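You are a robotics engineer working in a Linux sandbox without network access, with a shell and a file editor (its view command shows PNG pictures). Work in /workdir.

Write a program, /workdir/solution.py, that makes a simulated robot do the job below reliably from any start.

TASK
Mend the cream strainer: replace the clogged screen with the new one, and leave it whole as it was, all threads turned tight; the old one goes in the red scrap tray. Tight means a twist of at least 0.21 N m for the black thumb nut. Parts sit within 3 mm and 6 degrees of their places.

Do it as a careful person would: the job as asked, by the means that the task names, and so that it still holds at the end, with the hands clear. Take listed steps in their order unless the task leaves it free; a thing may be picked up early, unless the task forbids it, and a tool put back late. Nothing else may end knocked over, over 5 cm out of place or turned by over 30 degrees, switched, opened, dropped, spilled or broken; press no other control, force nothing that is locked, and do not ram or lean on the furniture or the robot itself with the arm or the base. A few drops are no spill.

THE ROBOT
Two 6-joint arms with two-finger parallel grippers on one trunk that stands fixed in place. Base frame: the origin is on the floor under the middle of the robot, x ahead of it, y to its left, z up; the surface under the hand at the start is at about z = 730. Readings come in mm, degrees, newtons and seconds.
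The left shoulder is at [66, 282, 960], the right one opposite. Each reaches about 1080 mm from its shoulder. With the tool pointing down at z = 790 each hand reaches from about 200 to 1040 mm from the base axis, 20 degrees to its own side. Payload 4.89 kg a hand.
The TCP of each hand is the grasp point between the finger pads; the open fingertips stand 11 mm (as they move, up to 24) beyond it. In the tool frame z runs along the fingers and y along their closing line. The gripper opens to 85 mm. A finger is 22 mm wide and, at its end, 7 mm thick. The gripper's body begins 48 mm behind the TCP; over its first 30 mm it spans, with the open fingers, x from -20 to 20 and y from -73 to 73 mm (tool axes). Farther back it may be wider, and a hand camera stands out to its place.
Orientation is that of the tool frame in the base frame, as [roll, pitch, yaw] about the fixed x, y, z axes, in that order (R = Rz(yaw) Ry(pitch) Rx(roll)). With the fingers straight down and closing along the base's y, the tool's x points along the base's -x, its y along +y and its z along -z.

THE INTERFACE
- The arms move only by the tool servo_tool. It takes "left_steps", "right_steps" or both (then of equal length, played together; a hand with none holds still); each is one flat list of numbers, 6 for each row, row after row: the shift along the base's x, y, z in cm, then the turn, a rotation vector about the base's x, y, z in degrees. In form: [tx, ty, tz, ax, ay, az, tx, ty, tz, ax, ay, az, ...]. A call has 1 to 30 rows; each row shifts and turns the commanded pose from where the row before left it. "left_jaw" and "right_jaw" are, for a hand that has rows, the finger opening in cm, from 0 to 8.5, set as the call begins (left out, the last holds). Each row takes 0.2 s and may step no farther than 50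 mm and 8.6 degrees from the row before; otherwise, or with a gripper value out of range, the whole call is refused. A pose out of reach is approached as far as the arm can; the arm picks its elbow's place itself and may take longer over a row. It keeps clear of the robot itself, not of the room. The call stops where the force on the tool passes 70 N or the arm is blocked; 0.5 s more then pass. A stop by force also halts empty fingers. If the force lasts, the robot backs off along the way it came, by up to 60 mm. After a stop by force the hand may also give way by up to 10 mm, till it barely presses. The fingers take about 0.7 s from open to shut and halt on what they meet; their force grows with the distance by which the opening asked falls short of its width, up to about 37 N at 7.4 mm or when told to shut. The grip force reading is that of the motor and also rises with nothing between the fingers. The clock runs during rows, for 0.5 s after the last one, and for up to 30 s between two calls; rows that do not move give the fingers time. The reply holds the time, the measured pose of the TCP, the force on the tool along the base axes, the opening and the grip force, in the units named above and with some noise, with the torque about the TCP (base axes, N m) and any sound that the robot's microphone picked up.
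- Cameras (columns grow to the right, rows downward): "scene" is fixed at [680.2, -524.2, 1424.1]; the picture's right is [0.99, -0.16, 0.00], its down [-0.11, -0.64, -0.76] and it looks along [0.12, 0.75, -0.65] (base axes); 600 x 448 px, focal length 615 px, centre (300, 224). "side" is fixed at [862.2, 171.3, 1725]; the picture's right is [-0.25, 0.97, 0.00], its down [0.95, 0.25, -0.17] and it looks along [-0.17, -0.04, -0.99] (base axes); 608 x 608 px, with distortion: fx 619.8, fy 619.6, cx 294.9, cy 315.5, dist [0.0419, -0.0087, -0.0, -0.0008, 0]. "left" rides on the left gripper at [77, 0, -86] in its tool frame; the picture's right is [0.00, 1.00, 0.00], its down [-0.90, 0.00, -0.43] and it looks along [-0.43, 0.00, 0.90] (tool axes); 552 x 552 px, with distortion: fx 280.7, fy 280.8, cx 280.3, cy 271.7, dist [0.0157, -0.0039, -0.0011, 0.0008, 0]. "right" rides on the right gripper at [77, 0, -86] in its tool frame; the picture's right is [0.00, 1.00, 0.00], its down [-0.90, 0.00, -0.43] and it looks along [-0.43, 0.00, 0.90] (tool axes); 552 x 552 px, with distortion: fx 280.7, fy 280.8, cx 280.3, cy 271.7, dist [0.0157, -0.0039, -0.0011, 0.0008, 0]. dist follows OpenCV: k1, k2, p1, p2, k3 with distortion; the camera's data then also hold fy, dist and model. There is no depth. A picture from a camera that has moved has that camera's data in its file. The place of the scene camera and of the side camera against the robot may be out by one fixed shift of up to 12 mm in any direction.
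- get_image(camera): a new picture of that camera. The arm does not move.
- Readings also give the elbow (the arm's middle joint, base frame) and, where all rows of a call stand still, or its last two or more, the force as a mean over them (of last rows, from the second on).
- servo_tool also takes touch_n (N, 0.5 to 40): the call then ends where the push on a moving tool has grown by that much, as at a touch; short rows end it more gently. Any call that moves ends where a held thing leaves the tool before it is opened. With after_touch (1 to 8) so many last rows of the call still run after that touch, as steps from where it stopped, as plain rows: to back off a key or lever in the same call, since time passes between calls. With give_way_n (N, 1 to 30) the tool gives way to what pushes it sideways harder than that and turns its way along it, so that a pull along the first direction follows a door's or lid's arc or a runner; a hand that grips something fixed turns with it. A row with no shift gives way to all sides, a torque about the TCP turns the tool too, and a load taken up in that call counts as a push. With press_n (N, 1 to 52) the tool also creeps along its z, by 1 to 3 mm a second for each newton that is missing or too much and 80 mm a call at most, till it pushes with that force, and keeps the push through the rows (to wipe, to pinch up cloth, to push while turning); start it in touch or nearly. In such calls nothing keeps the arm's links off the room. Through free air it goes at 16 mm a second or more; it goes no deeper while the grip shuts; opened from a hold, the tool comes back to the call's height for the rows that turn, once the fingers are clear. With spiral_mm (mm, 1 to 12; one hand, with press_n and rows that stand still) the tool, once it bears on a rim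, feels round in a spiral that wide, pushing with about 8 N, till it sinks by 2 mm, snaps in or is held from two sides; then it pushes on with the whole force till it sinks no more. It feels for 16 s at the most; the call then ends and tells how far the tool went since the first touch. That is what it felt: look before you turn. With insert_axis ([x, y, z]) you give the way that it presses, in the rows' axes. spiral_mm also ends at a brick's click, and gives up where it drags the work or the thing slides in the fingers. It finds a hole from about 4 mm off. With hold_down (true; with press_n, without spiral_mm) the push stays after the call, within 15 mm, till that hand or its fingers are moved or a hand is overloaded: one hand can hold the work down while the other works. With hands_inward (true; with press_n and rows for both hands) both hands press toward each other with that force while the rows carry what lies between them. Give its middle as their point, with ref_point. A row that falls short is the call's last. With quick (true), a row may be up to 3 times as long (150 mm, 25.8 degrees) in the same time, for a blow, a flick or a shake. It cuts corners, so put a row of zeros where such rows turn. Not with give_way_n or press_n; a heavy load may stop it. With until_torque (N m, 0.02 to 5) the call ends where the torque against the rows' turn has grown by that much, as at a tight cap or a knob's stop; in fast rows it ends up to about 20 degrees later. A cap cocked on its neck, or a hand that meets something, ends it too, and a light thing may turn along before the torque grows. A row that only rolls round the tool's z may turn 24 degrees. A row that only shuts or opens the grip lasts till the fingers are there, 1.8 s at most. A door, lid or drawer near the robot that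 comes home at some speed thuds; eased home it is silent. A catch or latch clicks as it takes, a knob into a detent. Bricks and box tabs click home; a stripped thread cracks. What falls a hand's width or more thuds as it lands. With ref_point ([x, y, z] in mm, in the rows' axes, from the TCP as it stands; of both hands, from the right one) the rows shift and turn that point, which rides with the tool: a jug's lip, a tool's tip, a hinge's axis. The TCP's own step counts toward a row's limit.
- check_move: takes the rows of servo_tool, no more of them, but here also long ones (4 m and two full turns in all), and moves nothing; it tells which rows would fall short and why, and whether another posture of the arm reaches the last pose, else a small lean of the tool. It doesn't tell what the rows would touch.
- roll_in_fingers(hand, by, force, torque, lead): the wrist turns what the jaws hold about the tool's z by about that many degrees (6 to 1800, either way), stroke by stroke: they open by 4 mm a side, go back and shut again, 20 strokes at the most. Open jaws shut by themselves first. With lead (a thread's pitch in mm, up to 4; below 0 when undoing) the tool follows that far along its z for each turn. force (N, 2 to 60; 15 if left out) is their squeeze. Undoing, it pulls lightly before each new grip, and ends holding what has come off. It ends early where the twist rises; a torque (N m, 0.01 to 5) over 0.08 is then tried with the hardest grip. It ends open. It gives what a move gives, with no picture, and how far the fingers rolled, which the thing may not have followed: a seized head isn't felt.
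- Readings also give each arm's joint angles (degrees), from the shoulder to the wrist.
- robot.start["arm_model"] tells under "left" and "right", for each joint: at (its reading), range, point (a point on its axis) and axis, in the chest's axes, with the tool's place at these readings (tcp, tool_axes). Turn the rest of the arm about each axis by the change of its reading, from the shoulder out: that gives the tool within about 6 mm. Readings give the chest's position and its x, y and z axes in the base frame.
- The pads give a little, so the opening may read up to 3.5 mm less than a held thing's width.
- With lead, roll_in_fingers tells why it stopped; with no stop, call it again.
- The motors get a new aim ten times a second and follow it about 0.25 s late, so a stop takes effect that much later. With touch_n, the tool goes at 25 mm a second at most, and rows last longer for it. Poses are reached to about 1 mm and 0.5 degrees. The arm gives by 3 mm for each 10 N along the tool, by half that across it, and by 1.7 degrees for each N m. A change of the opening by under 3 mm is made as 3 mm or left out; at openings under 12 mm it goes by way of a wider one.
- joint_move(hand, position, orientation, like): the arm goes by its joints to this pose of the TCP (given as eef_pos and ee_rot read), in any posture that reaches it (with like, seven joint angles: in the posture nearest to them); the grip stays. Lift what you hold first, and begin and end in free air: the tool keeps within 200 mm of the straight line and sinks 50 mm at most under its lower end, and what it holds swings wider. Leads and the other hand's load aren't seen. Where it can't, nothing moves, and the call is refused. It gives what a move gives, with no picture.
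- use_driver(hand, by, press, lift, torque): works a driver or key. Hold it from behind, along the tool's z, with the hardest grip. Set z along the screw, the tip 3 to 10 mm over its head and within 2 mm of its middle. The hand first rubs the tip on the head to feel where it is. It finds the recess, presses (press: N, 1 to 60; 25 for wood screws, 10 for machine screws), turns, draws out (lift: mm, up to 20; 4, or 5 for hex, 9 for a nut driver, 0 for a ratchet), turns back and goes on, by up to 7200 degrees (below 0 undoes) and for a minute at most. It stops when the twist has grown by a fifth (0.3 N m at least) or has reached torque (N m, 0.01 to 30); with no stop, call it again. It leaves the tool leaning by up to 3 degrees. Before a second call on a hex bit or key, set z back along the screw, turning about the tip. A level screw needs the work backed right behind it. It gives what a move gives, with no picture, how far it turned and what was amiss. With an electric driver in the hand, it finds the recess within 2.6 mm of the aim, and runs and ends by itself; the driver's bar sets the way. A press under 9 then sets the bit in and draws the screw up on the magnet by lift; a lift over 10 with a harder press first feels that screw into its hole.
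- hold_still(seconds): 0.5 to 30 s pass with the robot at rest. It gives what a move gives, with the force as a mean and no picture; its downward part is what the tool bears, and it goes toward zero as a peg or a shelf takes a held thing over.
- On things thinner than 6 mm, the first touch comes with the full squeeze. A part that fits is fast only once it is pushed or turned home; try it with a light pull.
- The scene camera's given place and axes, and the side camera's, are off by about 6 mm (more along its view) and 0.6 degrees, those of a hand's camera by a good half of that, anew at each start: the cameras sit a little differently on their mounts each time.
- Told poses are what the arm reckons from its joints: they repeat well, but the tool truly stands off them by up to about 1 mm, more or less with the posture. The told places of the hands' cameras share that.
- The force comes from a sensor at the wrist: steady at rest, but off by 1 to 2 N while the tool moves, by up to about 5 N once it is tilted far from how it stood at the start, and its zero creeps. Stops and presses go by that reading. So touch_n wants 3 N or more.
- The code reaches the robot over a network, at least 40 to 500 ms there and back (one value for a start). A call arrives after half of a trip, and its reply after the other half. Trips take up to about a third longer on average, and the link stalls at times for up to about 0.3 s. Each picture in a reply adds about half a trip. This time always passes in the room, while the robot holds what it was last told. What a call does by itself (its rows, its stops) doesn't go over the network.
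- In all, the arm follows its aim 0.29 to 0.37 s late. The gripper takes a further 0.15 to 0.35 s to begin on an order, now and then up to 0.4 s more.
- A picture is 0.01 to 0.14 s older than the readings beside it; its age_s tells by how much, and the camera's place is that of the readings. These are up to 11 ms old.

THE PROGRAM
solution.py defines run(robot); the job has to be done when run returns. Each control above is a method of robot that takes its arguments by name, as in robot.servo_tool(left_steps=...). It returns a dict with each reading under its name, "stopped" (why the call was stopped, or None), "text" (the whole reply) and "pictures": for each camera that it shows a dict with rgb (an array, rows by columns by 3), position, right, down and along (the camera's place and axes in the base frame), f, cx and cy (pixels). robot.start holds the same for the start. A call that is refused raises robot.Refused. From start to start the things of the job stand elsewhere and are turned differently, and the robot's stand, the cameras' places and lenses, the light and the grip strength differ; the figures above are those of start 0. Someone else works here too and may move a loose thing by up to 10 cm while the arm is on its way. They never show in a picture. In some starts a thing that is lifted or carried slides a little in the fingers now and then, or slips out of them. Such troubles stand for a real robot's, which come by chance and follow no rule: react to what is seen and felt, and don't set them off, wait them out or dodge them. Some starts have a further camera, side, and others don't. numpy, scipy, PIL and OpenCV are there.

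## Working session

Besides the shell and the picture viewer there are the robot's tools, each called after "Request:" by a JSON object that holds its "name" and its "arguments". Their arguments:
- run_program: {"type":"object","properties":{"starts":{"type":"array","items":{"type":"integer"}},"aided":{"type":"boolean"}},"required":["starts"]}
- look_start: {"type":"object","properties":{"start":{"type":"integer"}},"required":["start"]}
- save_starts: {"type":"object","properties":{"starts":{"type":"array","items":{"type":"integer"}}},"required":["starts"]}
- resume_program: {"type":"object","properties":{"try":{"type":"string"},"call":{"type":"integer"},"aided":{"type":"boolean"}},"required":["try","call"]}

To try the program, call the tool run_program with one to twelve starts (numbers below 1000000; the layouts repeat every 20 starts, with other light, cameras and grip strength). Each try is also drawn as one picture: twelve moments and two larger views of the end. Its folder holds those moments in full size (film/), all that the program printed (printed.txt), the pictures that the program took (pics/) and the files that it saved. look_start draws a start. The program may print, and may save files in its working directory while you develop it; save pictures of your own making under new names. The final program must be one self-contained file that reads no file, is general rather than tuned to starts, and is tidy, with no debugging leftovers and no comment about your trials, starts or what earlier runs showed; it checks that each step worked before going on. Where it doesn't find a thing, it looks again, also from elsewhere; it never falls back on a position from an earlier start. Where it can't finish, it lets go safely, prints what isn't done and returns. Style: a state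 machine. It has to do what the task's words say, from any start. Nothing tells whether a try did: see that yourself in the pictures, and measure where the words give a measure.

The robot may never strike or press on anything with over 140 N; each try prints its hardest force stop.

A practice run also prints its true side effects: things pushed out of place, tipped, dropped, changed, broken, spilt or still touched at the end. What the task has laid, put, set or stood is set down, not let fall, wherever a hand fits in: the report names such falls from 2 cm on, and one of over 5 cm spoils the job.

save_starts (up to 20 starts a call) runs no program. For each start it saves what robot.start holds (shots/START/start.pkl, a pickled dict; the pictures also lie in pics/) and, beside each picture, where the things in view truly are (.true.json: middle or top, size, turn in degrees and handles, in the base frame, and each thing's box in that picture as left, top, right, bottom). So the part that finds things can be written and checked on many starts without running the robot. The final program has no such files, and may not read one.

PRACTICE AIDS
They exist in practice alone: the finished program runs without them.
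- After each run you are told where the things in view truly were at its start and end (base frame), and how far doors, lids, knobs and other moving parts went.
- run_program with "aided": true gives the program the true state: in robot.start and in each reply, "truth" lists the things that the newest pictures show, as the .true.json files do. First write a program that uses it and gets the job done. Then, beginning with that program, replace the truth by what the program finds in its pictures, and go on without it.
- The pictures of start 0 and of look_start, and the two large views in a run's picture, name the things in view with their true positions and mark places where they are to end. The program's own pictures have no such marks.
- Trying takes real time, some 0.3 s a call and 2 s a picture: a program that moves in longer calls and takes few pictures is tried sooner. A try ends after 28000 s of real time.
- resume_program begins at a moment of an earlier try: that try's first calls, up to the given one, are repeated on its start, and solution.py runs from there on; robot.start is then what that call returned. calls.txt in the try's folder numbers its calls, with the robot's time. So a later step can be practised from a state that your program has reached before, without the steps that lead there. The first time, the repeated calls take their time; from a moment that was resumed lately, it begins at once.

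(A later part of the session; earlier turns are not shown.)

```bash
cd /workdir && cat src/40_hand.py src/50_workplace.py
```

```text
# ---------------------------------------------------------------- the hands

STILL = np.zeros(6)
MOST_TWIST = 150       # of the tool's yaw against the direction from the arm's base
ROLL_LIMIT = 155       # of the last joint, in strokes


class Setback(Exception):
    """A step didn't work. lost is the thing whose place is no longer known, if any."""

    def __init__(self, what, lost=None):
        super().__init__(what)
        self.lost = lost


class Missing(Setback):
    """A thing wasn't found from anywhere, so the job can't go on."""


class Hand:
    """One arm with its gripper and camera, and the part that it holds."""

    def __init__(self, robot, side):
        self.robot, self.side, self.reading = robot, side, robot.start
        model = robot.start["arm_model"][side]
        self.base = np.add(robot.start["chest position"], model["point"][0])
        self.roll_sense = -np.sign(np.dot(model["axis"][-1], model["tool_axes"][2]))
        self.rest = Pose(pointing_down(0), self.base + (390, 0, 90))
        self.told_mount = self.mount = self.pose.inverse() * told_camera(robot.start["pictures"][side])
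        self.bench_colour = None
        self.strainer = None       # the strainer's pose as this arm reckons it
        self.load = None
        self.held_width = None
        self.in_hand = None        # the load's pose in the tool's axes
        self.taken_at = None       # ... and in the room, as it was gripped
        self.blocked = []          # aims that the hand didn't get to

    def read(self, name):
        return self.reading[f"{self.side}_{name}"]

    @property
    def pose(self):
        return Pose(Rotation.from_euler("xyz", self.read("ee_rot"), degrees=True).as_matrix(), self.read("eef_pos"))

    @property
    def opening(self):
        return self.read("opening")

    def twist(self, pose):
        return wrap(tool_yaw(pose) - heading(pose.t - self.base))

    def wrist(self, pose):
        """How far the wrist's first joint is out from the arm's base, and above it, at this pose."""
        centre = pose((0, 0, -242)) - self.base
        aside = math.degrees(math.asin(134 / max(np.hypot(*centre[:2]), 134))) * np.sign(self.base[1])
        outward = rotation(UP * (heading(centre) + aside))[:, 0]
        return np.array([centre @ outward, centre[2]]) - 100 * unit(np.array([-pose.axis[2], pose.axis @ outward]))

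    def spare_reach(self, pose):
        return 805 - np.linalg.norm(self.wrist(pose))

    def reaches(self, point, height):
        return self.spare_reach(Pose(pointing_down(0), (*point[:2], height))) > 0

    def within_reach(self, pose):
        """The pose, drawn in on its level as far as the arm needs."""
        inward = unit((self.base - pose.t) * (1, 1, 0))
        for _ in range(5):
            pose = pose.shifted(inward * max(-self.spare_reach(pose), 0))
        return pose

    def play(self, rows, jaw=None, **guard):
        """Run rows (mm and degrees). Returns whether the guard ended them."""
        settings = dict(guard) if jaw is None else {**guard, f"{self.side}_jaw": jaw / 10}
        for first in range(0, len(rows), 30):
            steps = np.array(rows[first:first + 30]) * (0.1, 0.1, 0.1, 1, 1, 1)
            self.reading = self.robot.servo_tool(**{f"{self.side}_steps": steps.ravel().tolist()}, **settings)
            stopped = self.reading["stopped"]
            if self.load:
                self.follow_load(slipped="left the tool" in (stopped or ""))
            if stopped and guard and "asked" in stopped:
                return True
            if stopped:
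                raise Setback(stopped)
        return False

    def follow_load(self, slipped):
        part = self.load
        part.pose = self.pose * self.in_hand
        if slipped or self.opening < self.held_width - 4:
            self.load = None
            raise Setback(f"the {part.name} slipped out of the fingers", part)

    def move(self, target, step=40, jaw=None, **guard):
        """Go straight to a pose, turning the way that the wrist allows. Returns whether the guard ended it."""
        start = self.pose
        swing = (self.twist(target) - self.twist(start)
                 + wrap(heading(target.t - self.base) - heading(start.t - self.base)))
        lean = rotation_vector(rotation(-UP * swing) @ target.R @ start.R.T)
        turn_step = 4 if self.load else 8
        count = math.ceil(max(np.linalg.norm(target.t - start.t) / step,
                              math.hypot(swing, np.linalg.norm(lean)) / turn_step, 1))
        way = [Pose(rotation(UP * swing * share) @ rotation(lean * share) @ start.R,
                    start.t + share * (target.t - start.t)) for share in np.linspace(0, 1, count + 1)]
        if not guard:
            way[1:-1] = map(self.within_reach, way[1:-1])
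        rows = []
        for a, b in zip(way, way[1:]):
            parts = 1 + int(np.linalg.norm(b.t - a.t) // 48)
            rows += [np.r_[b.t - a.t, rotation_vector(b.R @ a.R.T)] / parts] * parts
        met = self.play(rows if guard else rows + [STILL], jaw, **guard)
        if met or np.linalg.norm(self.error(target)) > 8:
            self.blocked.append(target)
            if not met:
                raise Setback(f"the {self.side} hand fell short of its aim")
        return met

    def error(self, target):
        return np.r_[target.t - self.pose.t, rotation_vector(target.R @ self.pose.R.T)]

    def settle(self, target):
        """Go to a pose and take out what is left of the error."""
        if np.abs(self.error(target)).max() > 1.5:
            self.move(target, 15)
        for _ in range(2):
            if np.abs(self.error(target)).max() > 0.45:
                self.play([0.6 * self.error(target), STILL])

    def feel(self, shift, step=1.5, force=5):
        """Shift until something resists. Returns whether something did."""
        count = math.ceil(np.linalg.norm(shift) / step)
        return self.play([np.r_[shift / count, 0, 0, 0]] * count, touch_n=force)

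    def spin(self, angle, step=22, **guard):
        """Roll about the tool's axis, anticlockwise seen from above. Returns whether the guard ended it."""
        count = max(1, math.ceil(abs(angle) / step))
        return self.play([np.r_[0, 0, 0, -self.pose.axis * angle / count]] * count, **guard)

    def wind_up(self, sense):
        """Roll back as far as the wrist goes, ready for a stroke in this sense."""
        self.spin(-sense * ROLL_LIMIT - self.roll_sense * self.read("joint angles")[-1])

    def grip(self, part, width):
        """Shut the fingers on a part that lies between them."""
        self.play([STILL], jaw=max(width - 12, 0))
        if not width - 4 < self.opening < width + 5:
            self.play([STILL], jaw=wide_for(max(width, self.opening)))
            raise Setback(f"the fingers didn't close on the {part.name}", part)
        in_hand = self.pose.inverse() * part.pose
        if width == part.width and part.pose.tilt < 6:
            in_hand.t[1] = 0
        self.load, self.held_width, self.in_hand, self.taken_at = part, self.opening, in_hand, part.pose

    def release(self):
        self.load = None
        self.play([STILL], jaw=wide_for(self.held_width))

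    def look(self, past_load=True):
        picture = self.robot.get_image(camera=self.side)["pictures"][self.side]
        tool = told_camera(picture) * self.told_mount.inverse()
        view = View(picture, tool, self.mount, self.opening, self.bench_colour)
        self.bench_colour = view.bench_colour
        if self.load and past_load:
            view.paint(view.open, self.load.corners, 0, 13)
        return view

    def sight_load(self, others):
        """Look at the load, and allow for its having slid up or down and turned in the fingers."""
        part, view = self.load, self.look(past_load=False)
        held, turns = view.tool * self.in_hand, (0,) if part.is_round else (-6, -3, 0, 3, 6)
        starts = [held.nudged((0, 0, -slide, 0, 0, turn)) for slide in range(-6, 15, 2) for turn in turns]
        spread = (0.3, 0.3, 1, 0.2, 0.2, 0 if part.is_round else 1.5)
        fits = [refine(part.shape, start, [view], spread, NEAR_SPANS, others) for start in starts]
        score, fit = ranked(part.shape, fits, [view], others)[0]
        if score < 0.7 * part.bar:
            raise Setback(f"the {part.name} has shifted in the fingers")
        slide, turn = held.t[2] - fit.t[2], wrap(fit.yaw - held.yaw)
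        if abs(slide) > 1.5 or abs(turn) > 1.2:
            self.in_hand = view.tool.inverse() * held.nudged((0, 0, -slide, 0, 0, turn))
            part.pose = self.pose * self.in_hand

# ---------------------------------------------------------------- finding things

NOMINAL_BENCH = 730.0
HIGH, LOW = 300, 170   # the TCP's heights over the bench for wide and for close pictures
CARRY = 215            # ... and the greatest at which anything is carried
FAINT, PLAUSIBLE, CLEAR, CONVINCING = 0.33, 0.42, 0.55, 0.7      # degrees of agreement with the pictures
SEARCH_OFFSETS = ((0, 0), (0, 0), (0, 170), (0, -170), (-130, 0), (110, 0), (0, 330), (0, -330))


class Workplace:
    """What is known of the things on the bench, and the ways to look at them."""

    def __init__(self, robot):
        self.robot = robot
        self.hands = [Hand(robot, "left"), Hand(robot, "right")]
        self.hand = self.hands[0]
        self.z = NOMINAL_BENCH
        self.bench = None
        self.body = Thing("strainer", BODY)
        self.tray = Thing("scrap tray", TRAY)
        self.nuts = [thumb_nut("first thumb nut", STUD), thumb_nut("second thumb nut", -STUD)]
        self.cover = Part("cover", COVER, False, (0, 97, 180), seat=(0, 0, FLANGE_TOP), entry=STUD_TOP,
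                          hold=35, width=48, waists=((22, 48),))
        self.retainer = Part("retainer", RETAINER, True, (0, 73, 131, 180), seat=(0, 0, SCREEN_TOP - 8),
                             entry=SCREEN_TOP, hold=38, width=16, waists=((9.3, 37),))
        self.old_screen = screen("clogged screen", OLD_SCREEN)
        self.new_screen = screen("new screen", NEW_SCREEN)
        self.assembly = [*self.nuts, self.cover, self.retainer, self.old_screen]
        self.things = [self.body, self.tray, self.new_screen, *self.assembly]

    def others(self, thing=None):
        """The things with a known place, but for this one and the load."""
        return [other for other in self.things if other.pose and other not in (thing, self.hand.load)]

    def seat(self, part):
        return self.body.pose * Pose(t=part.seat)

    def on_strainer(self, part):
        return part.corners[:, 2].min() > self.z + 15 and apart(part.middle, self.body.middle) < 75

    def over_its_seat(self, part, pose):
        return pose.tilt < 6 and apart(pose.t, self.seat(part).t) < 5

    def in_tray(self, part):
        corners = self.tray.pose.inverse()(part.corners)
        return np.all(np.abs(corners[:, :2]) < (64, 54)) and corners[:, 2].min() < 15

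    def hand_for(self, *places):
        """A hand that reaches all of these places, else one that reaches the first."""
        for wanted in (places, places[:1]):
            for hand in self.hands:
                if all(hand.reaches(place, self.z + CARRY) for place in wanted):
                    return hand
        return min(self.hands, key=lambda hand: apart(hand.base, places[0]))

    def use(self, hand):
        """Work with this hand from now on; the other one gets out of the way."""
        if hand is not self.hand:
            self.travel(self.hand.rest)
            self.hand = hand
            self.body.pose = hand.strainer or self.body.pose

    def travel(self, target, jaw=None):
        """Rise until the hand and its load clear everything, and cross to a pose or to above it."""
        hand = self.hand
        points = gripper_points(15)
        if hand.load:
            points = np.vstack([points, hand.in_hand(hand.load.shape.corners)])
        top = max((other.corners[:, 2].max() for other in self.others()), default=self.z + LOW)
        height = top + 15 - min((points @ R[2]).min() for R in (hand.pose.R, target.R))
        if hand.pose.t[2] < height - 2:
            hand.move(hand.within_reach(hand.pose.at_height(height)), 20)
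        hand.move(hand.within_reach(target.at_height(max(height, target.t[2]))), 25 if hand.load else 40, jaw)

    def look_from(self, place, height, yaw):
        """A picture from above a place, or from as near to that as the hand has room."""
        pose = Pose(pointing_down(yaw), (*place[:2], self.z + height))
        for _ in range(20):
            if self.bench and self.bench.distance(pose(gripper_points(85))).min() < 10:
                pose = pose.shifted(0.1 * (self.body.middle - pose.t) * (1, 1, 0))
        self.travel(pose, None if self.hand.load else 85)
        return self.hand.look()

    def look_round(self, place, height):
        """Three pictures from above a place, with the camera on three sides of it."""
        side = 1 if wrap(tool_yaw(self.hand.pose)) > 0 else -1
        return [self.look_from(place, height, side * yaw) for yaw in (90, 0, -90)]

    def confirm(self, thing, view=None):
        """Check in a picture that a thing is where it is thought to be, and correct its place."""
        views, others, shape = [view or self.hand.look()], self.others(thing), thing.shape
        seen_from = views[0].camera.inverse() * thing.pose
        if np.mean(views[0].shows(seen_from(shape.edges(seen_from.inverse().t)[0]), others)) < 0.2:
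            return
        spread = (3, 3, 0, 0, 0, 0 if thing.is_round and thing.pose.tilt < 6 else 3)
        poses = [refine(shape, thing.pose, views, spread, spans, others) for spans in (NEAR_SPANS, FAR_SPANS)]
        score, pose = ranked(shape, poses, views, others)[0]
        if score < thing.bar:
            raise Setback(f"the {thing.name} isn't where it was", thing)
        thing.pose = pose

    def guesses(self, thing, views, near, radius):
        """The poses that look most like a thing: on the bench, on the strainer's top or in its seat."""
        shape, others, orientations = thing.shape, self.others(thing), list(thing.orientations())
        covered = [other.pose(solid.corners) for other in others if other is not self.tray
                   for solid in other.shape.solids if solid.high > 5]
        sweeps, poses = [(self.z, near, radius, covered)], []
        if isinstance(thing, Part) and self.bench and apart(near, self.body.middle) < radius + 70:
            top = COVER_TOP if self.cover in others and self.on_strainer(self.cover) else FLANGE_TOP
            sweeps.append((self.z + top, self.body.middle, 70, ()))
            poses = [self.seat(thing).shifted(UP * rise) for rise in (0, 7)]
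        found = [entry for view in views for sweep in sweeps for entry in stand_outs(shape, view, orientations, *sweep)]
        for _, pose in sorted(found, key=lambda entry: -entry[0]):
            middle = pose(shape.middle)
            taken = any(other.shape.distance(other.pose.inverse()(middle)) < 0 for other in others)
            astray = self.bench and thing is not self.tray and self.bench.margin(middle) < -35
            if not taken and not astray and not any(alike(shape, pose, other) for other in poses):
                poses.append(pose)
            if len(poses) == 14:
                break
        return poses

    def supported(self, thing, pose):
        """Whether a thing could rest at this pose: on something, and sunk neither in the bench nor in the strainer."""
        if isinstance(thing, Part) and self.over_its_seat(thing, pose):
            return pose.t[2] > self.seat(thing).t[2] - 3
        points = pose(np.vstack([thing.shape.points, thing.shape.corners]))
        gaps = {other: other.gaps(points).min() for other in self.others(thing)}
        height = points[:, 2].min() - self.z
        return min(height, gaps.get(self.body, 0)) > -2 and min(height, *gaps.values(), 9) < 3

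    def sightings(self, thing, views, near, radius, leads=()):
        """(agreement, pose) for the poses at which these pictures seem to show a thing, best first."""
        shape, others, found = thing.shape, self.others(thing), []
        for guess in (*leads, *self.guesses(thing, views, near, radius)):
            level = refine(shape, guess, views, (5, 5, 0, 0, 0, 5), MIDDLE_SPANS, others)
            slack = 5 if guess.tilt > 6 else 0
            free = refine(shape, level, views, (2, 2, 3, slack, slack, 3), MIDDLE_SPANS, others)
            found += [(agreement(shape, pose, views, others) - doubt, pose)
                      for pose, doubt in ((level, 0), (free, 0.06)) if self.supported(thing, pose)]
        return sorted((entry for entry in found if entry[0] > FAINT), key=lambda entry: -entry[0])

    def pick_out(self, thing, views, near, radius):
        """The pose at which these pictures show a thing clearly, or None."""
        found = self.sightings(thing, views, near, radius)
        return found[0][1] if found and found[0][0] > CLEAR else None

    def look_for(self, thing, place, height, radius, leads=()):
        if not self.hand.load:
            self.use(self.hand_for(place))
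        return self.sightings(thing, self.look_round(place, height), place, radius, leads)

    def search(self, thing):
        """Find a thing, first from above where it last was and then from elsewhere. Each lead gets a close look."""
        last, leads, found = (thing if thing.pose else self.body).middle, [], []
        for count, offset in enumerate(SEARCH_OFFSETS):
            enough = CONVINCING if count == 0 else CLEAR + 0.05
            for _, lead in self.look_for(thing, last + (*offset, 0), HIGH, 320):
                spot = lead(thing.shape.middle)
                if len(leads) == 3 * (count + 1) or any(score > enough for score, _ in found):
                    break
                if all(apart(spot, old) > 15 for old in leads):
                    leads.append(spot)
                    found += self.look_for(thing, spot, LOW, 30, [lead])
            score, pose = max(found, key=lambda entry: entry[0], default=(0, None))
            if score > enough:
                if thing.pose and alike(thing.shape, pose, thing.pose):
                    thing.bar *= 0.5       # it hadn't moved, so it is merely hard to see
                thing.pose = pose
                return
        raise Missing(f"the {thing.name} is nowhere to be seen")

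    def fit_camera(self, views, free_height):
        """Fit the strainer's pose and the true place of this hand's camera to pictures from several sides."""
        strainer, mount = self.body.pose, self.hand.mount
        x = adjust(WHOLE_STRAINER, views,
                   lambda x, view: (view.tool * mount.nudged(x[6:])).inverse() * strainer.nudged(x[:6]),
                   (5, 5, 10 * free_height, 0, 0, 2, 3, 3, 3, 0.5, 0.5, 0.5), FAR_SPANS)
        self.place_strainer(strainer.nudged(x[:6]))
        self.set_mount(mount.nudged(x[6:]), views)

    def centre_camera(self, views):
        """Take out the camera's sideways error, which shows as the strainer circling when the hand turns."""
        strainer, seen = self.body.pose, []
        for view in views:
            found = stand_outs(WHOLE_STRAINER, view, [strainer.R], self.z, strainer.t, 30)
            if not found:
                raise Setback("the strainer isn't where it seemed to be")
            seen.append(max(found, key=lambda entry: entry[0])[1].t[:2])
        terms = np.vstack([np.c_[np.eye(2), -view.tool.R[:2, :2]] for view in views])
        x = np.linalg.lstsq(terms, np.concatenate(seen), rcond=None)[0]
        self.place_strainer(Pose(strainer.R, (*x[:2], self.z)))
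        self.set_mount(self.hand.mount.shifted((*x[2:], 0)), views)

    def set_mount(self, mount, views):
        for owner in (self.hand, *views):
            owner.mount = mount

    def place_strainer(self, pose):
        self.body.pose, self.z = pose, pose.t[2]
        for part in self.assembly:
            part.pose = self.seat(part)

    def touch_cover(self):
        """Take the bench's height from a touch on the cover."""
        hand, opening = self.hand, 20
        over = Pose(pointing_down(0), self.body.pose(UP * (DOME_TOP + fingertip(opening) + 12)))
        self.travel(over, opening)
        hand.move(over, 10)
        if not hand.feel(-UP * 24, 1, 4):
            raise Setback("the fingers didn't meet the cover")
        self.place_strainer(self.body.pose.at_height(hand.pose.t[2] - fingertip(opening) - DOME_TOP))

    def calibrate(self, gauge_height):
        """Calibrate the hand's camera on the whole strainer. Returns the pictures that served."""
        views = self.look_round(self.body.middle, HIGH)
        self.centre_camera(views)
        self.fit_camera(views, gauge_height)
        if agreement(WHOLE_STRAINER, self.body.pose, views) < CLEAR:
            raise Setback("the strainer isn't where it seemed to be")
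        views += self.look_round(self.body.middle, LOW)
        if gauge_height:
            self.fit_camera(views, True)
            self.touch_cover()
        self.fit_camera(views, False)
        if agreement(WHOLE_STRAINER, self.body.pose, views) < CLEAR:
            raise Setback(f"the {self.hand.side} camera couldn't be calibrated")
        self.hand.strainer = self.body.pose
        return views
```

```bash
cd /workdir && cat src/60_handling.py
```

```text
# ---------------------------------------------------------------- handling things

NUDGES = ((0, 0), (1.2, 0), (-1.2, 0), (0, 1.2), (0, -1.2), (2.4, 0), (-2.4, 0))      # tool axes
BITES = (14, 7, 2.5)   # how far the fingertips go past the middle of a fallen part
LEANS = range(-45, 46, 15)
MOST_LEAN = 50
LOWEST_WRIST = 175     # over the bench
CLASH = 200            # the cost of a pose at which the hand would touch something
DETOUR = 60            # ... and of a grasp from which a fallen part has to be laid elsewhere first
MOST_STROKES = 14
STROKE = 2 * ROLL_LIMIT
STROKE_LEAD = PITCH * STROKE / 360
SEATING_TORQUE = 0.1
TIGHT_TORQUE = 0.235   # borne at rest; 0.21 counts as tight
MOST_TORQUE = 0.7


class Handler(Workplace):
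    """Taking, carrying, setting down, fitting and screwing."""

    def crowding(self, tool, width, part):
        """A cost for how close the hand comes to other things when lowered to this pose and open for a width."""
        hand = self.hand
        points = tool(gripper_points(wide_for(round(width))))
        if (abs(hand.twist(tool)) > MOST_TWIST or hand.spare_reach(tool.at_height(self.z + CARRY)) < -8
                or points[:, 2].min() < self.z + 0.5 or hand.base[2] + hand.wrist(tool)[1] < self.z + LOWEST_WRIST):
            return math.inf
        points = np.vstack([points + UP * rise for rise in (0, 30, 60)])
        low = points[points[:, 2] < self.z + 150]
        gaps = np.min([other.gaps(low) for other in self.others(part)], axis=0)
        tried = [apart(tool.t, old.t) < 15 and np.linalg.norm(rotation_vector(tool.R @ old.R.T)) < 25
                 for old in hand.blocked]
        nearness = np.exp(-gaps / 5).sum() + 0.2 * np.exp(-np.maximum(self.bench.distance(points), -10) / 10).sum()
        turning = 0.01 * abs(hand.twist(tool) - hand.twist(hand.pose))
        return CLASH * (sum(tried) + (gaps.min(initial=9) < 1)) + nearness + turning

    def roomiest(self, choices, part):
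        """Of (tool pose, width, further cost), the pose and width that cost least."""
        costs = [self.crowding(tool, width, part) + further for tool, width, further in choices]
        if not np.isfinite(min(costs, default=math.inf)):
            raise Setback(f"the {self.hand.side} hand has no way to the {part.name}'s place")
        return choices[int(np.argmin(costs))][:2]

    def top_grasps(self, part):
        """(tool pose, width, cost) for the grasps on a part that stands upright."""
        yaws = np.arange(0, 360, 15) if part.is_round else part.pose.yaw + np.array([0, 180])
        return [(Pose(pointing_down(yaw), part.pose(UP * part.hold)), part.width, 0) for yaw in yaws]

    def side_grasps(self, part):
        """(tool pose, width, cost) for the grasps on a fallen part: round a waist or over its ends, at any lean."""
        pose, grasps = part.pose, []
        floor = max(part.corners[:, 2].min(), self.z) + 2
        spans = [(pose(UP * height), pose.R @ rotation(UP * turn)[:, 0], width)
                 for height, width in part.waists for turn in range(0, 360, 15)]
        spans += [(part.middle, sense * pose.axis, part.shape.height) for sense in (1, -1)]
        for (point, across, width), lean in itertools.product(spans, LEANS):
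            if abs(across[2]) > 0.55:
                continue
            along = rotation(across * lean) @ unit(across[2] * across - UP)
            R = np.column_stack([np.cross(across, along), across, along])
            lowest = point[2] - 11 * abs(R[2, 0]) - (wide_for(width) / 2 + 8) * abs(across[2])
            for bite in {min(depth, (lowest - floor) / -along[2]) for depth in BITES}:
                tool = Pose(R, point + along * (bite - fingertip(width)))
                if bite > 1.5 and part.gaps(tool(gripper_points(round(width)))).min() > -1:
                    grasps.append((tool, width, 30 * abs(across[2]) + 40 / bite + 0.02 * abs(lean)))
        return grasps

    @staticmethod
    def righting_lean(part, tool):
        """The lean at which the hand, gripping a part from this pose, would hold it upright."""
        x, _, z = tool.R.T @ part.pose.axis
        return wrap(math.degrees(math.atan2(x, -z)), 180 if part.reversible else 360)

    def rights(self, part, tool):
        """Whether this grasp lets the hand stand a fallen part up, or turn it a long way toward that."""
        crosswise = abs(tool.R[:, 1] @ part.pose.axis) < 0.3
        return crosswise and abs(self.righting_lean(part, tool)) - MOST_LEAN < max(11, part.pose.tilt - 88)

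    def reach_down(self, part, target, step):
        """Go down to a pose, feeling for anything in the way."""
        if self.hand.move(target, step, touch_n=5):
            raise Setback(f"the fingers met something on their way to the {part.name}", part)

    def approach(self, part, grasp, width):
        """Bring the open fingers round a part, checking its place on the way down."""
        hand, relative = self.hand, part.pose.inverse() * grasp
        back = way_out(grasp)
        over = back * (part.corners[:, 2].max() + 8 - grasp(gripper_points(wide_for(width)))[:, 2].min()) / back[2]
        self.travel(grasp.shifted(over), wide_for(width))
        if hand.pose.t[2] > (grasp.t + over)[2] + 30:
            self.confirm(part)
        self.reach_down(part, (part.pose * relative).shifted(over), 5)
        self.confirm(part)
        if apart(hand.pose.t, (part.pose * relative).t + over) > 2:
            hand.move((part.pose * relative).shifted(over))
        self.reach_down(part, part.pose * relative, 4)
        self.confirm(part)
        hand.settle(part.pose * relative)

    def take(self, part, to_right=False):
        """Grip a part and lift it free; if to_right, in a grip that stands it up, where there is room for one."""
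        hand, fallen = self.hand, part.pose.tilt > 6
        grasps = [(tool, width, cost + DETOUR * (to_right and not self.rights(part, tool)))
                  for tool, width, cost in (self.side_grasps(part) if fallen else self.top_grasps(part))]
        tool, width = self.roomiest(grasps, part)
        self.approach(part, tool, width)
        if part in self.nuts and self.over_its_seat(part, part.pose):
            self.unscrew(part)
        else:
            hand.grip(part, width)
        rise = max(self.z + part.entry - part.pose.t[2], 0) if fallen or self.on_strainer(part) else 0
        if hand.feel(way_out(tool) * (rise + 6), 4, 12):
            hand.release()
            hand.blocked.append(tool)
            raise Setback(f"the {part.name} is stuck", part)

    def fetch(self, part, destination, upright=True):
        """Get a part into a hand that reaches its destination, standing it up first if need be."""
        for _ in range(6):
            self.use(self.hand_for(part.middle, destination))
            arrives = self.hand is self.hand_for(destination) or self.hand.reaches(destination, self.z + CARRY)
            if arrives and upright and part.pose.tilt > 6:
                self.stand_up(part)
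                continue
            self.take(part)
            if arrives:
                return
            self.park()
        raise Setback(f"the {part.name} couldn't be got into a fit grip", part)

    def free_spots(self, part, count):
        """Places on the bench for a part, best first: roomy, near the strainer and in both hands' reach."""
        radius, spots, tried = 0.8 * part.shape.radius, [], [pose.t for pose in self.hand.blocked]
        room = np.minimum(self.bench.room, self.bench.distance_to(self.others(part)))[::3, ::3].ravel()
        places = self.bench.grid[::3, ::3].reshape(-1, 3)
        merit = np.minimum(room - radius, 45) - 0.1 * apart(places, self.body.middle)
        for index in np.argsort(-merit):
            place = places[index]
            if (room[index] > radius and all(apart(place, other) > 40 for other in spots + tried)
                    and all(hand.reaches(place, self.z + CARRY) for hand in self.hands)):
                spots.append(place)
                if len(spots) == count:
                    break
        return spots

    def placing(self, places, level, R=None, outlook=lambda pose: 0):
        """The roomiest tool pose that rests the load at one of the places, with any heading.

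        R gives its axes, if they aren't to be as when it was taken. outlook is a further cost of its pose.
        """
        hand, part, choices = self.hand, self.hand.load, []
        if R is None:
            R = rotation(UP * part.pose.yaw) if hand.taken_at.tilt < 6 else hand.taken_at.R
        for (rank, place), turn in itertools.product(enumerate(places), range(0, 360, 20)):
            pose = part.shape.resting(rotation(UP * turn) @ R, place, level)
            tool = pose * hand.in_hand.inverse()
            tool = tool.shifted(UP * max(level + 1 - tool(gripper_points(round(hand.held_width)))[:, 2].min(), 0))
            cost = 2 * rank + 50 * math.exp(-self.leeway(part, pose) / 10) + outlook(pose)
            choices.append((tool, hand.held_width, cost))
        return self.roomiest(choices, part)[0]

    def leeway(self, part, pose):
        """How far a part at this pose would be from other things and from the end of the bare bench."""
        corners = pose(part.shape.corners)
        return min(self.bench.margin(corners).min(), *(other.gaps(corners).min() for other in self.others(part)))

    def lower(self, target):
        """Lower the load until it rests, and let go."""
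        hand, part = self.hand, self.hand.load
        if not hand.move(target.shifted(UP * 5), 5, touch_n=5) and not hand.feel(-UP * 15):
            raise Setback(f"the {part.name} found nothing to rest on")
        if hand.pose.t[2] > target.t[2] + 15:
            raise Setback(f"the {part.name} met something on its way down")
        hand.release()
        part.pose = target * hand.in_hand

    def park(self, count=3, **wishes):
        """Set the load down on one of so many free spots of the bench."""
        part = self.hand.load
        target = self.placing(self.free_spots(part, count), self.z, **wishes)
        self.travel(target)
        self.lower(target)

    def look_again(self, part):
        """See how a part has come to rest."""
        place = part.middle
        pose = self.pick_out(part, self.look_round(place, LOW), place, 60)
        if pose is None:
            raise Setback(f"the {part.name} didn't stay where it was put", part)
        part.pose = pose

    def stand_up(self, part):
        """Bring a fallen part a step nearer to standing: tip it up, or else lay it where there is room to."""
        hand = self.hand
        righting = [(part.pose.inverse() * tool, width, cost) for tool, width, cost in self.side_grasps(part)
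                    if self.rights(part, tool) and abs(tool.R[2, 1]) < 0.14 and cost < 10]
        self.take(part, to_right=True)

        def outlook(pose):
            return min([CLASH] + [self.crowding(pose * grasp, width, part) + cost for grasp, width, cost in righting])

        if self.rights(part, hand.pose):
            lean = np.clip(self.righting_lean(part, hand.pose), -MOST_LEAN, MOST_LEAN)
            self.park(10, R=pointing_down(0, lean) @ hand.in_hand.R)
            self.look_again(part)
        else:
            self.park(8, outlook=outlook)

    def carry_to_seat(self, part):
        """Carry the load to above its seat."""
        hand, seat = self.hand, self.seat(part)
        turns = range(0, 360, 15) if part.is_round else (0, 180)
        tools = [seat.nudged((0, 0, 0, 0, 0, turn)) * hand.in_hand.inverse() for turn in turns]
        if not part.is_round and abs(hand.twist(tools[0])) < MOST_TWIST:
            tools = tools[:1]
        self.travel(self.roomiest([(tool, part.width, 0) for tool in tools], part)[0])

    def insert(self, part, home):
        """Lower the load into or onto its seat until its foot is at the height home."""
        hand, seat = self.hand, self.seat(part)
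        yaw = part.pose.yaw if part.is_round else seat.yaw + 180 * round(wrap(part.pose.yaw - seat.yaw) / 180)
        ready = Pose.upright(*seat.t[:2], self.z + part.entry + 5, yaw)
        hand.move(ready.shifted(UP * 5) * hand.in_hand.inverse(), 10)
        for nudge in NUDGES:
            hand.sight_load(self.others())
            hand.settle(ready.shifted(hand.pose.R @ (*nudge, 0)) * hand.in_hand.inverse())
            start = hand.pose
            touched = hand.feel(-UP * (part.entry + 13 - home), 2.5 if part.entry - home > 30 else 1.5)
            if touched and part.pose.t[2] < self.z + home + 4:
                return
            hand.move(start, 5)
        raise Setback(f"the {part.name} won't go home")

    def fit(self, part):
        """Fetch a part, put it in its place in the strainer and see that it is there."""
        self.fetch(part, self.seat(part).t)
        self.carry_to_seat(part)
        self.insert(part, part.seat[2])
        self.hand.release()
        part.pose = Pose.upright(*self.seat(part).t, part.pose.yaw)
        self.confirm(part)

    def regrip(self, nut, sense):
        """Take a nut on its stud afresh, with the wrist ready for a stroke."""
        hand, seat = self.hand, self.seat(nut)
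        height = np.clip(nut.pose.t[2], seat.t[2], self.z + THREAD_START)
        if hand.load:
            hand.release()
        hand.wind_up(sense)
        nut.pose = seat.at_height(height)
        target = Pose(pointing_down(tool_yaw(hand.pose)), nut.pose(UP * nut.hold))
        if np.linalg.norm(target.t - hand.pose.t) > 0.9 or angle_between(target.axis, hand.pose.axis) > 0.9:
            hand.move(target)
        hand.grip(nut, nut.width)

    def holds_fast(self):
        """Whether the gripped nut resists a light pull. If it doesn't, the pull has lifted it."""
        return self.hand.feel(UP * 11, 1, 6)

    def unscrew(self, nut):
        """Undo a nut until a light pull lifts it."""
        for _ in range(MOST_STROKES):
            self.regrip(nut, 1)
            risen = nut.pose.shifted(UP * STROKE_LEAD)
            self.hand.spin(STROKE)
            if not self.holds_fast():
                return
            nut.pose = risen
        self.hand.release()
        raise Setback(f"the {nut.name} won't come off", nut)

    def screw_on(self, nut):
        """Start a nut on its thread and run it down until it meets the cover."""
        hand = self.hand
        self.fetch(nut, self.seat(nut).t)
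        self.carry_to_seat(nut)
        hand.wind_up(-1)
        self.insert(nut, THREAD_START)
        threaded = False
        for count in range(MOST_STROKES):
            sunk = nut.pose.shifted(-UP * STROKE_LEAD)
            if not threaded:
                hand.play([np.r_[-UP * 1.5, 0, 0, 0]])
            if hand.spin(-STROKE, until_torque=SEATING_TORQUE) and count > 3:
                hand.release()
                nut.pose = self.seat(nut)
                return
            threaded = threaded or self.holds_fast()
            if threaded:
                nut.pose = sunk
            elif count > 1 or not hand.feel(-UP * 18):
                raise Setback(f"the {nut.name} didn't take its thread")
            self.regrip(nut, -1)
        hand.release()
        raise Setback(f"the {nut.name} doesn't come down on the cover", nut)

    def tighten(self, nut):
        """Turn a nut slowly until it goes on bearing the torque, and then once more."""
        self.use(self.hand_for(nut.middle))
        hand, borne = self.hand, False
        self.approach(nut, Pose(pointing_down(0), nut.pose(UP * nut.hold)), nut.width)
        for _ in range(MOST_STROKES):
            hand.wind_up(-1)
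            unloaded = hand.read("moment")[2]
            hand.grip(nut, nut.width)
            limited = hand.spin(-30, 1.5, until_torque=MOST_TORQUE)
            torque = MOST_TORQUE if limited else hand.read("moment")[2] - unloaded
            if torque < SEATING_TORQUE:
                hand.spin(-200, until_torque=SEATING_TORQUE)
            hand.release()
            nut.pose = self.seat(nut)
            if borne and torque > SEATING_TORQUE:
                return
            borne = torque > TIGHT_TORQUE
        raise Setback(f"the {nut.name} won't turn tight", nut)
```

```bash
cd /workdir && cat src/70_job.py
```

```text
# ---------------------------------------------------------------- the job

LOOKOUTS = ((660, 60), (660, -60), (620, 200), (620, -200), (520, 0), (760, 0))
MOST_SETBACKS = 5      # in one state


class State(Enum):
    FIND_STRAINER = "find the strainer"
    SURVEY = "calibrate the cameras and survey the bench"
    FIND_SPARES = "find the scrap tray and the new screen"
    UNDO_NUTS = "undo the thumb nuts"
    TAKE_OFF_COVER = "take off the cover"
    TAKE_OUT_RETAINER = "take out the retainer"
    SCRAP_OLD_SCREEN = "put the clogged screen in the scrap tray"
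    FIT_NEW_SCREEN = "fit the new screen"
    FIT_RETAINER = "fit the retainer"
    FIT_COVER = "fit the cover"
    FIT_NUTS = "screw on the thumb nuts"
    TIGHTEN_NUTS = "tighten the thumb nuts"
    INSPECT = "inspect the work"
    RECOVER = "recover from a setback"
    GIVE_UP = "give up"
    DONE = "done"


STEPS = list(State)[:list(State).index(State.RECOVER)]


class Job(Handler):
    """The state machine. Each state is the method of its name; it returns the next state or raises Setback."""

    def __init__(self, robot):
        super().__init__(robot)
        self.step = STEPS[0]       # the step that is under way, also while recovering
        self.setbacks = dict.fromkeys(STEPS, 0)
        self.lost = []
        self.survey_views = []
        self.run_down = set()

    def run(self):
        state = self.step
        while state is not State.DONE:
            if state in STEPS:
                self.step = state
            try:
                state = getattr(self, state.name.lower())()
            except (Setback, self.robot.Refused) as setback:
                state = self.note(setback)

    def note(self, setback):
        print(f"Setback in '{self.step.value}': {setback}")
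        lost = getattr(setback, "lost", None)
        if lost and lost not in self.lost:
            self.lost.append(lost)
        self.setbacks[self.step] += 1
        hopeless = isinstance(setback, Missing) or self.setbacks[self.step] > MOST_SETBACKS
        return State.GIVE_UP if hopeless else State.RECOVER

    def find_strainer(self):
        self.use(self.hands[1])
        whole, views = Thing("strainer", WHOLE_STRAINER), []
        for place in LOOKOUTS:
            views.append(self.look_from(place, HIGH + 30, 0))
            pose = len(views) > 1 and self.pick_out(whole, views[-2:], np.array(place), 450)
            if pose:
                self.place_strainer(pose.at_height(self.z))
                return State.SURVEY
        raise Setback("the strainer is nowhere to be seen")

    def survey(self):
        views = []
        for hand in reversed(self.hands):
            self.use(hand)
            views = self.calibrate(gauge_height=not views) + views
        self.survey_views = views
        return State.FIND_SPARES

    def find_spares(self):
        self.bench = Bench(self.survey_views, self.body.pose, self.others())
        self.tray.pose = self.pick_out(self.tray, self.survey_views[:3], self.body.middle, 350)
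        if not self.tray.pose:
            self.search(self.tray)
        self.search(self.new_screen)
        self.bench = Bench(self.survey_views, self.body.pose, self.others())
        return State.UNDO_NUTS

    def put_aside(self, part):
        if self.on_strainer(part):
            self.fetch(part, self.body.middle, upright=False)
            self.park()

    def undo_nuts(self):
        for nut in self.nuts:
            self.put_aside(nut)
        return State.TAKE_OFF_COVER

    def take_off_cover(self):
        self.put_aside(self.cover)
        return State.TAKE_OUT_RETAINER

    def take_out_retainer(self):
        self.put_aside(self.retainer)
        return State.SCRAP_OLD_SCREEN

    def scrap_old_screen(self):
        self.see_to_tray()
        return State.FIT_NEW_SCREEN

    def see_to_tray(self):
        """Put the clogged screen in the tray unless it is there, and see that it is."""
        part = self.old_screen
        if not self.in_tray(part):
            self.put_in_tray(part)
        view = self.look_from(self.tray.middle, LOW, 0)
        self.confirm(self.tray, view)
        self.confirm(part, view)
        if not self.in_tray(part):
            raise Setback(f"the {part.name} isn't in the tray", part)

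    def put_in_tray(self, part):
        self.fetch(part, self.tray.middle, upright=False)
        self.travel(self.placing([self.tray.middle], self.z + TRAY_FLOOR))
        self.confirm(self.tray)
        target = self.placing([self.tray.middle], self.z + TRAY_FLOOR)
        if self.hand.move(target.shifted(UP * 45), 5, touch_n=5):
            raise Setback(f"the {part.name} met something over the tray", self.tray)
        self.confirm(self.tray)
        self.lower(target)

    def fit_new_screen(self):
        self.fit(self.new_screen)
        return State.FIT_RETAINER

    def fit_retainer(self):
        self.fit(self.retainer)
        return State.FIT_COVER

    def fit_cover(self):
        self.fit(self.cover)
        return State.FIT_NUTS

    def fit_nuts(self):
        for nut in self.nuts:
            if nut not in self.run_down:
                self.screw_on(nut)
                self.run_down.add(nut)
        return State.TIGHTEN_NUTS

    def tighten_nuts(self):
        self.run_down = {nut for nut in self.nuts if self.over_its_seat(nut, nut.pose)}
        if len(self.run_down) < len(self.nuts):
            return State.FIT_NUTS
        for nut in reversed(self.nuts):
            self.tighten(nut)
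        return State.INSPECT

    def inspect(self):
        self.see_to_tray()
        views = self.look_round(self.body.middle, LOW)
        for part in (self.cover, *self.nuts):
            others = self.others(part)
            pose = refine(part.shape, self.seat(part), views, (1, 1, 4, 0, 0, 1), FAR_SPANS, others)
            if agreement(part.shape, pose, views, others) < PLAUSIBLE or pose.t[2] > self.seat(part).t[2] + 2.5:
                raise Setback(f"the {part.name} doesn't sit as it should")
        self.travel(self.hand.rest)
        print("The strainer is mended, and the clogged screen is in the scrap tray.")
        return State.DONE

    def recover(self):
        while self.lost:
            self.search(self.lost[0])
            self.lost.pop(0)
        if self.hand.load:
            self.park()
        return self.step

    def give_up(self):
        for action in (self.let_go, lambda: self.travel(self.hand.rest)):
            try:
                action()
            except (Setback, self.robot.Refused) as setback:
                print(f"While giving up: {setback}")
        print("Not done:", "; ".join(step.value for step in STEPS[STEPS.index(self.step):]))
        return State.DONE

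    def let_go(self):
        if self.hand.load:
            self.park()


def run(robot):
    Job(robot).run()
```

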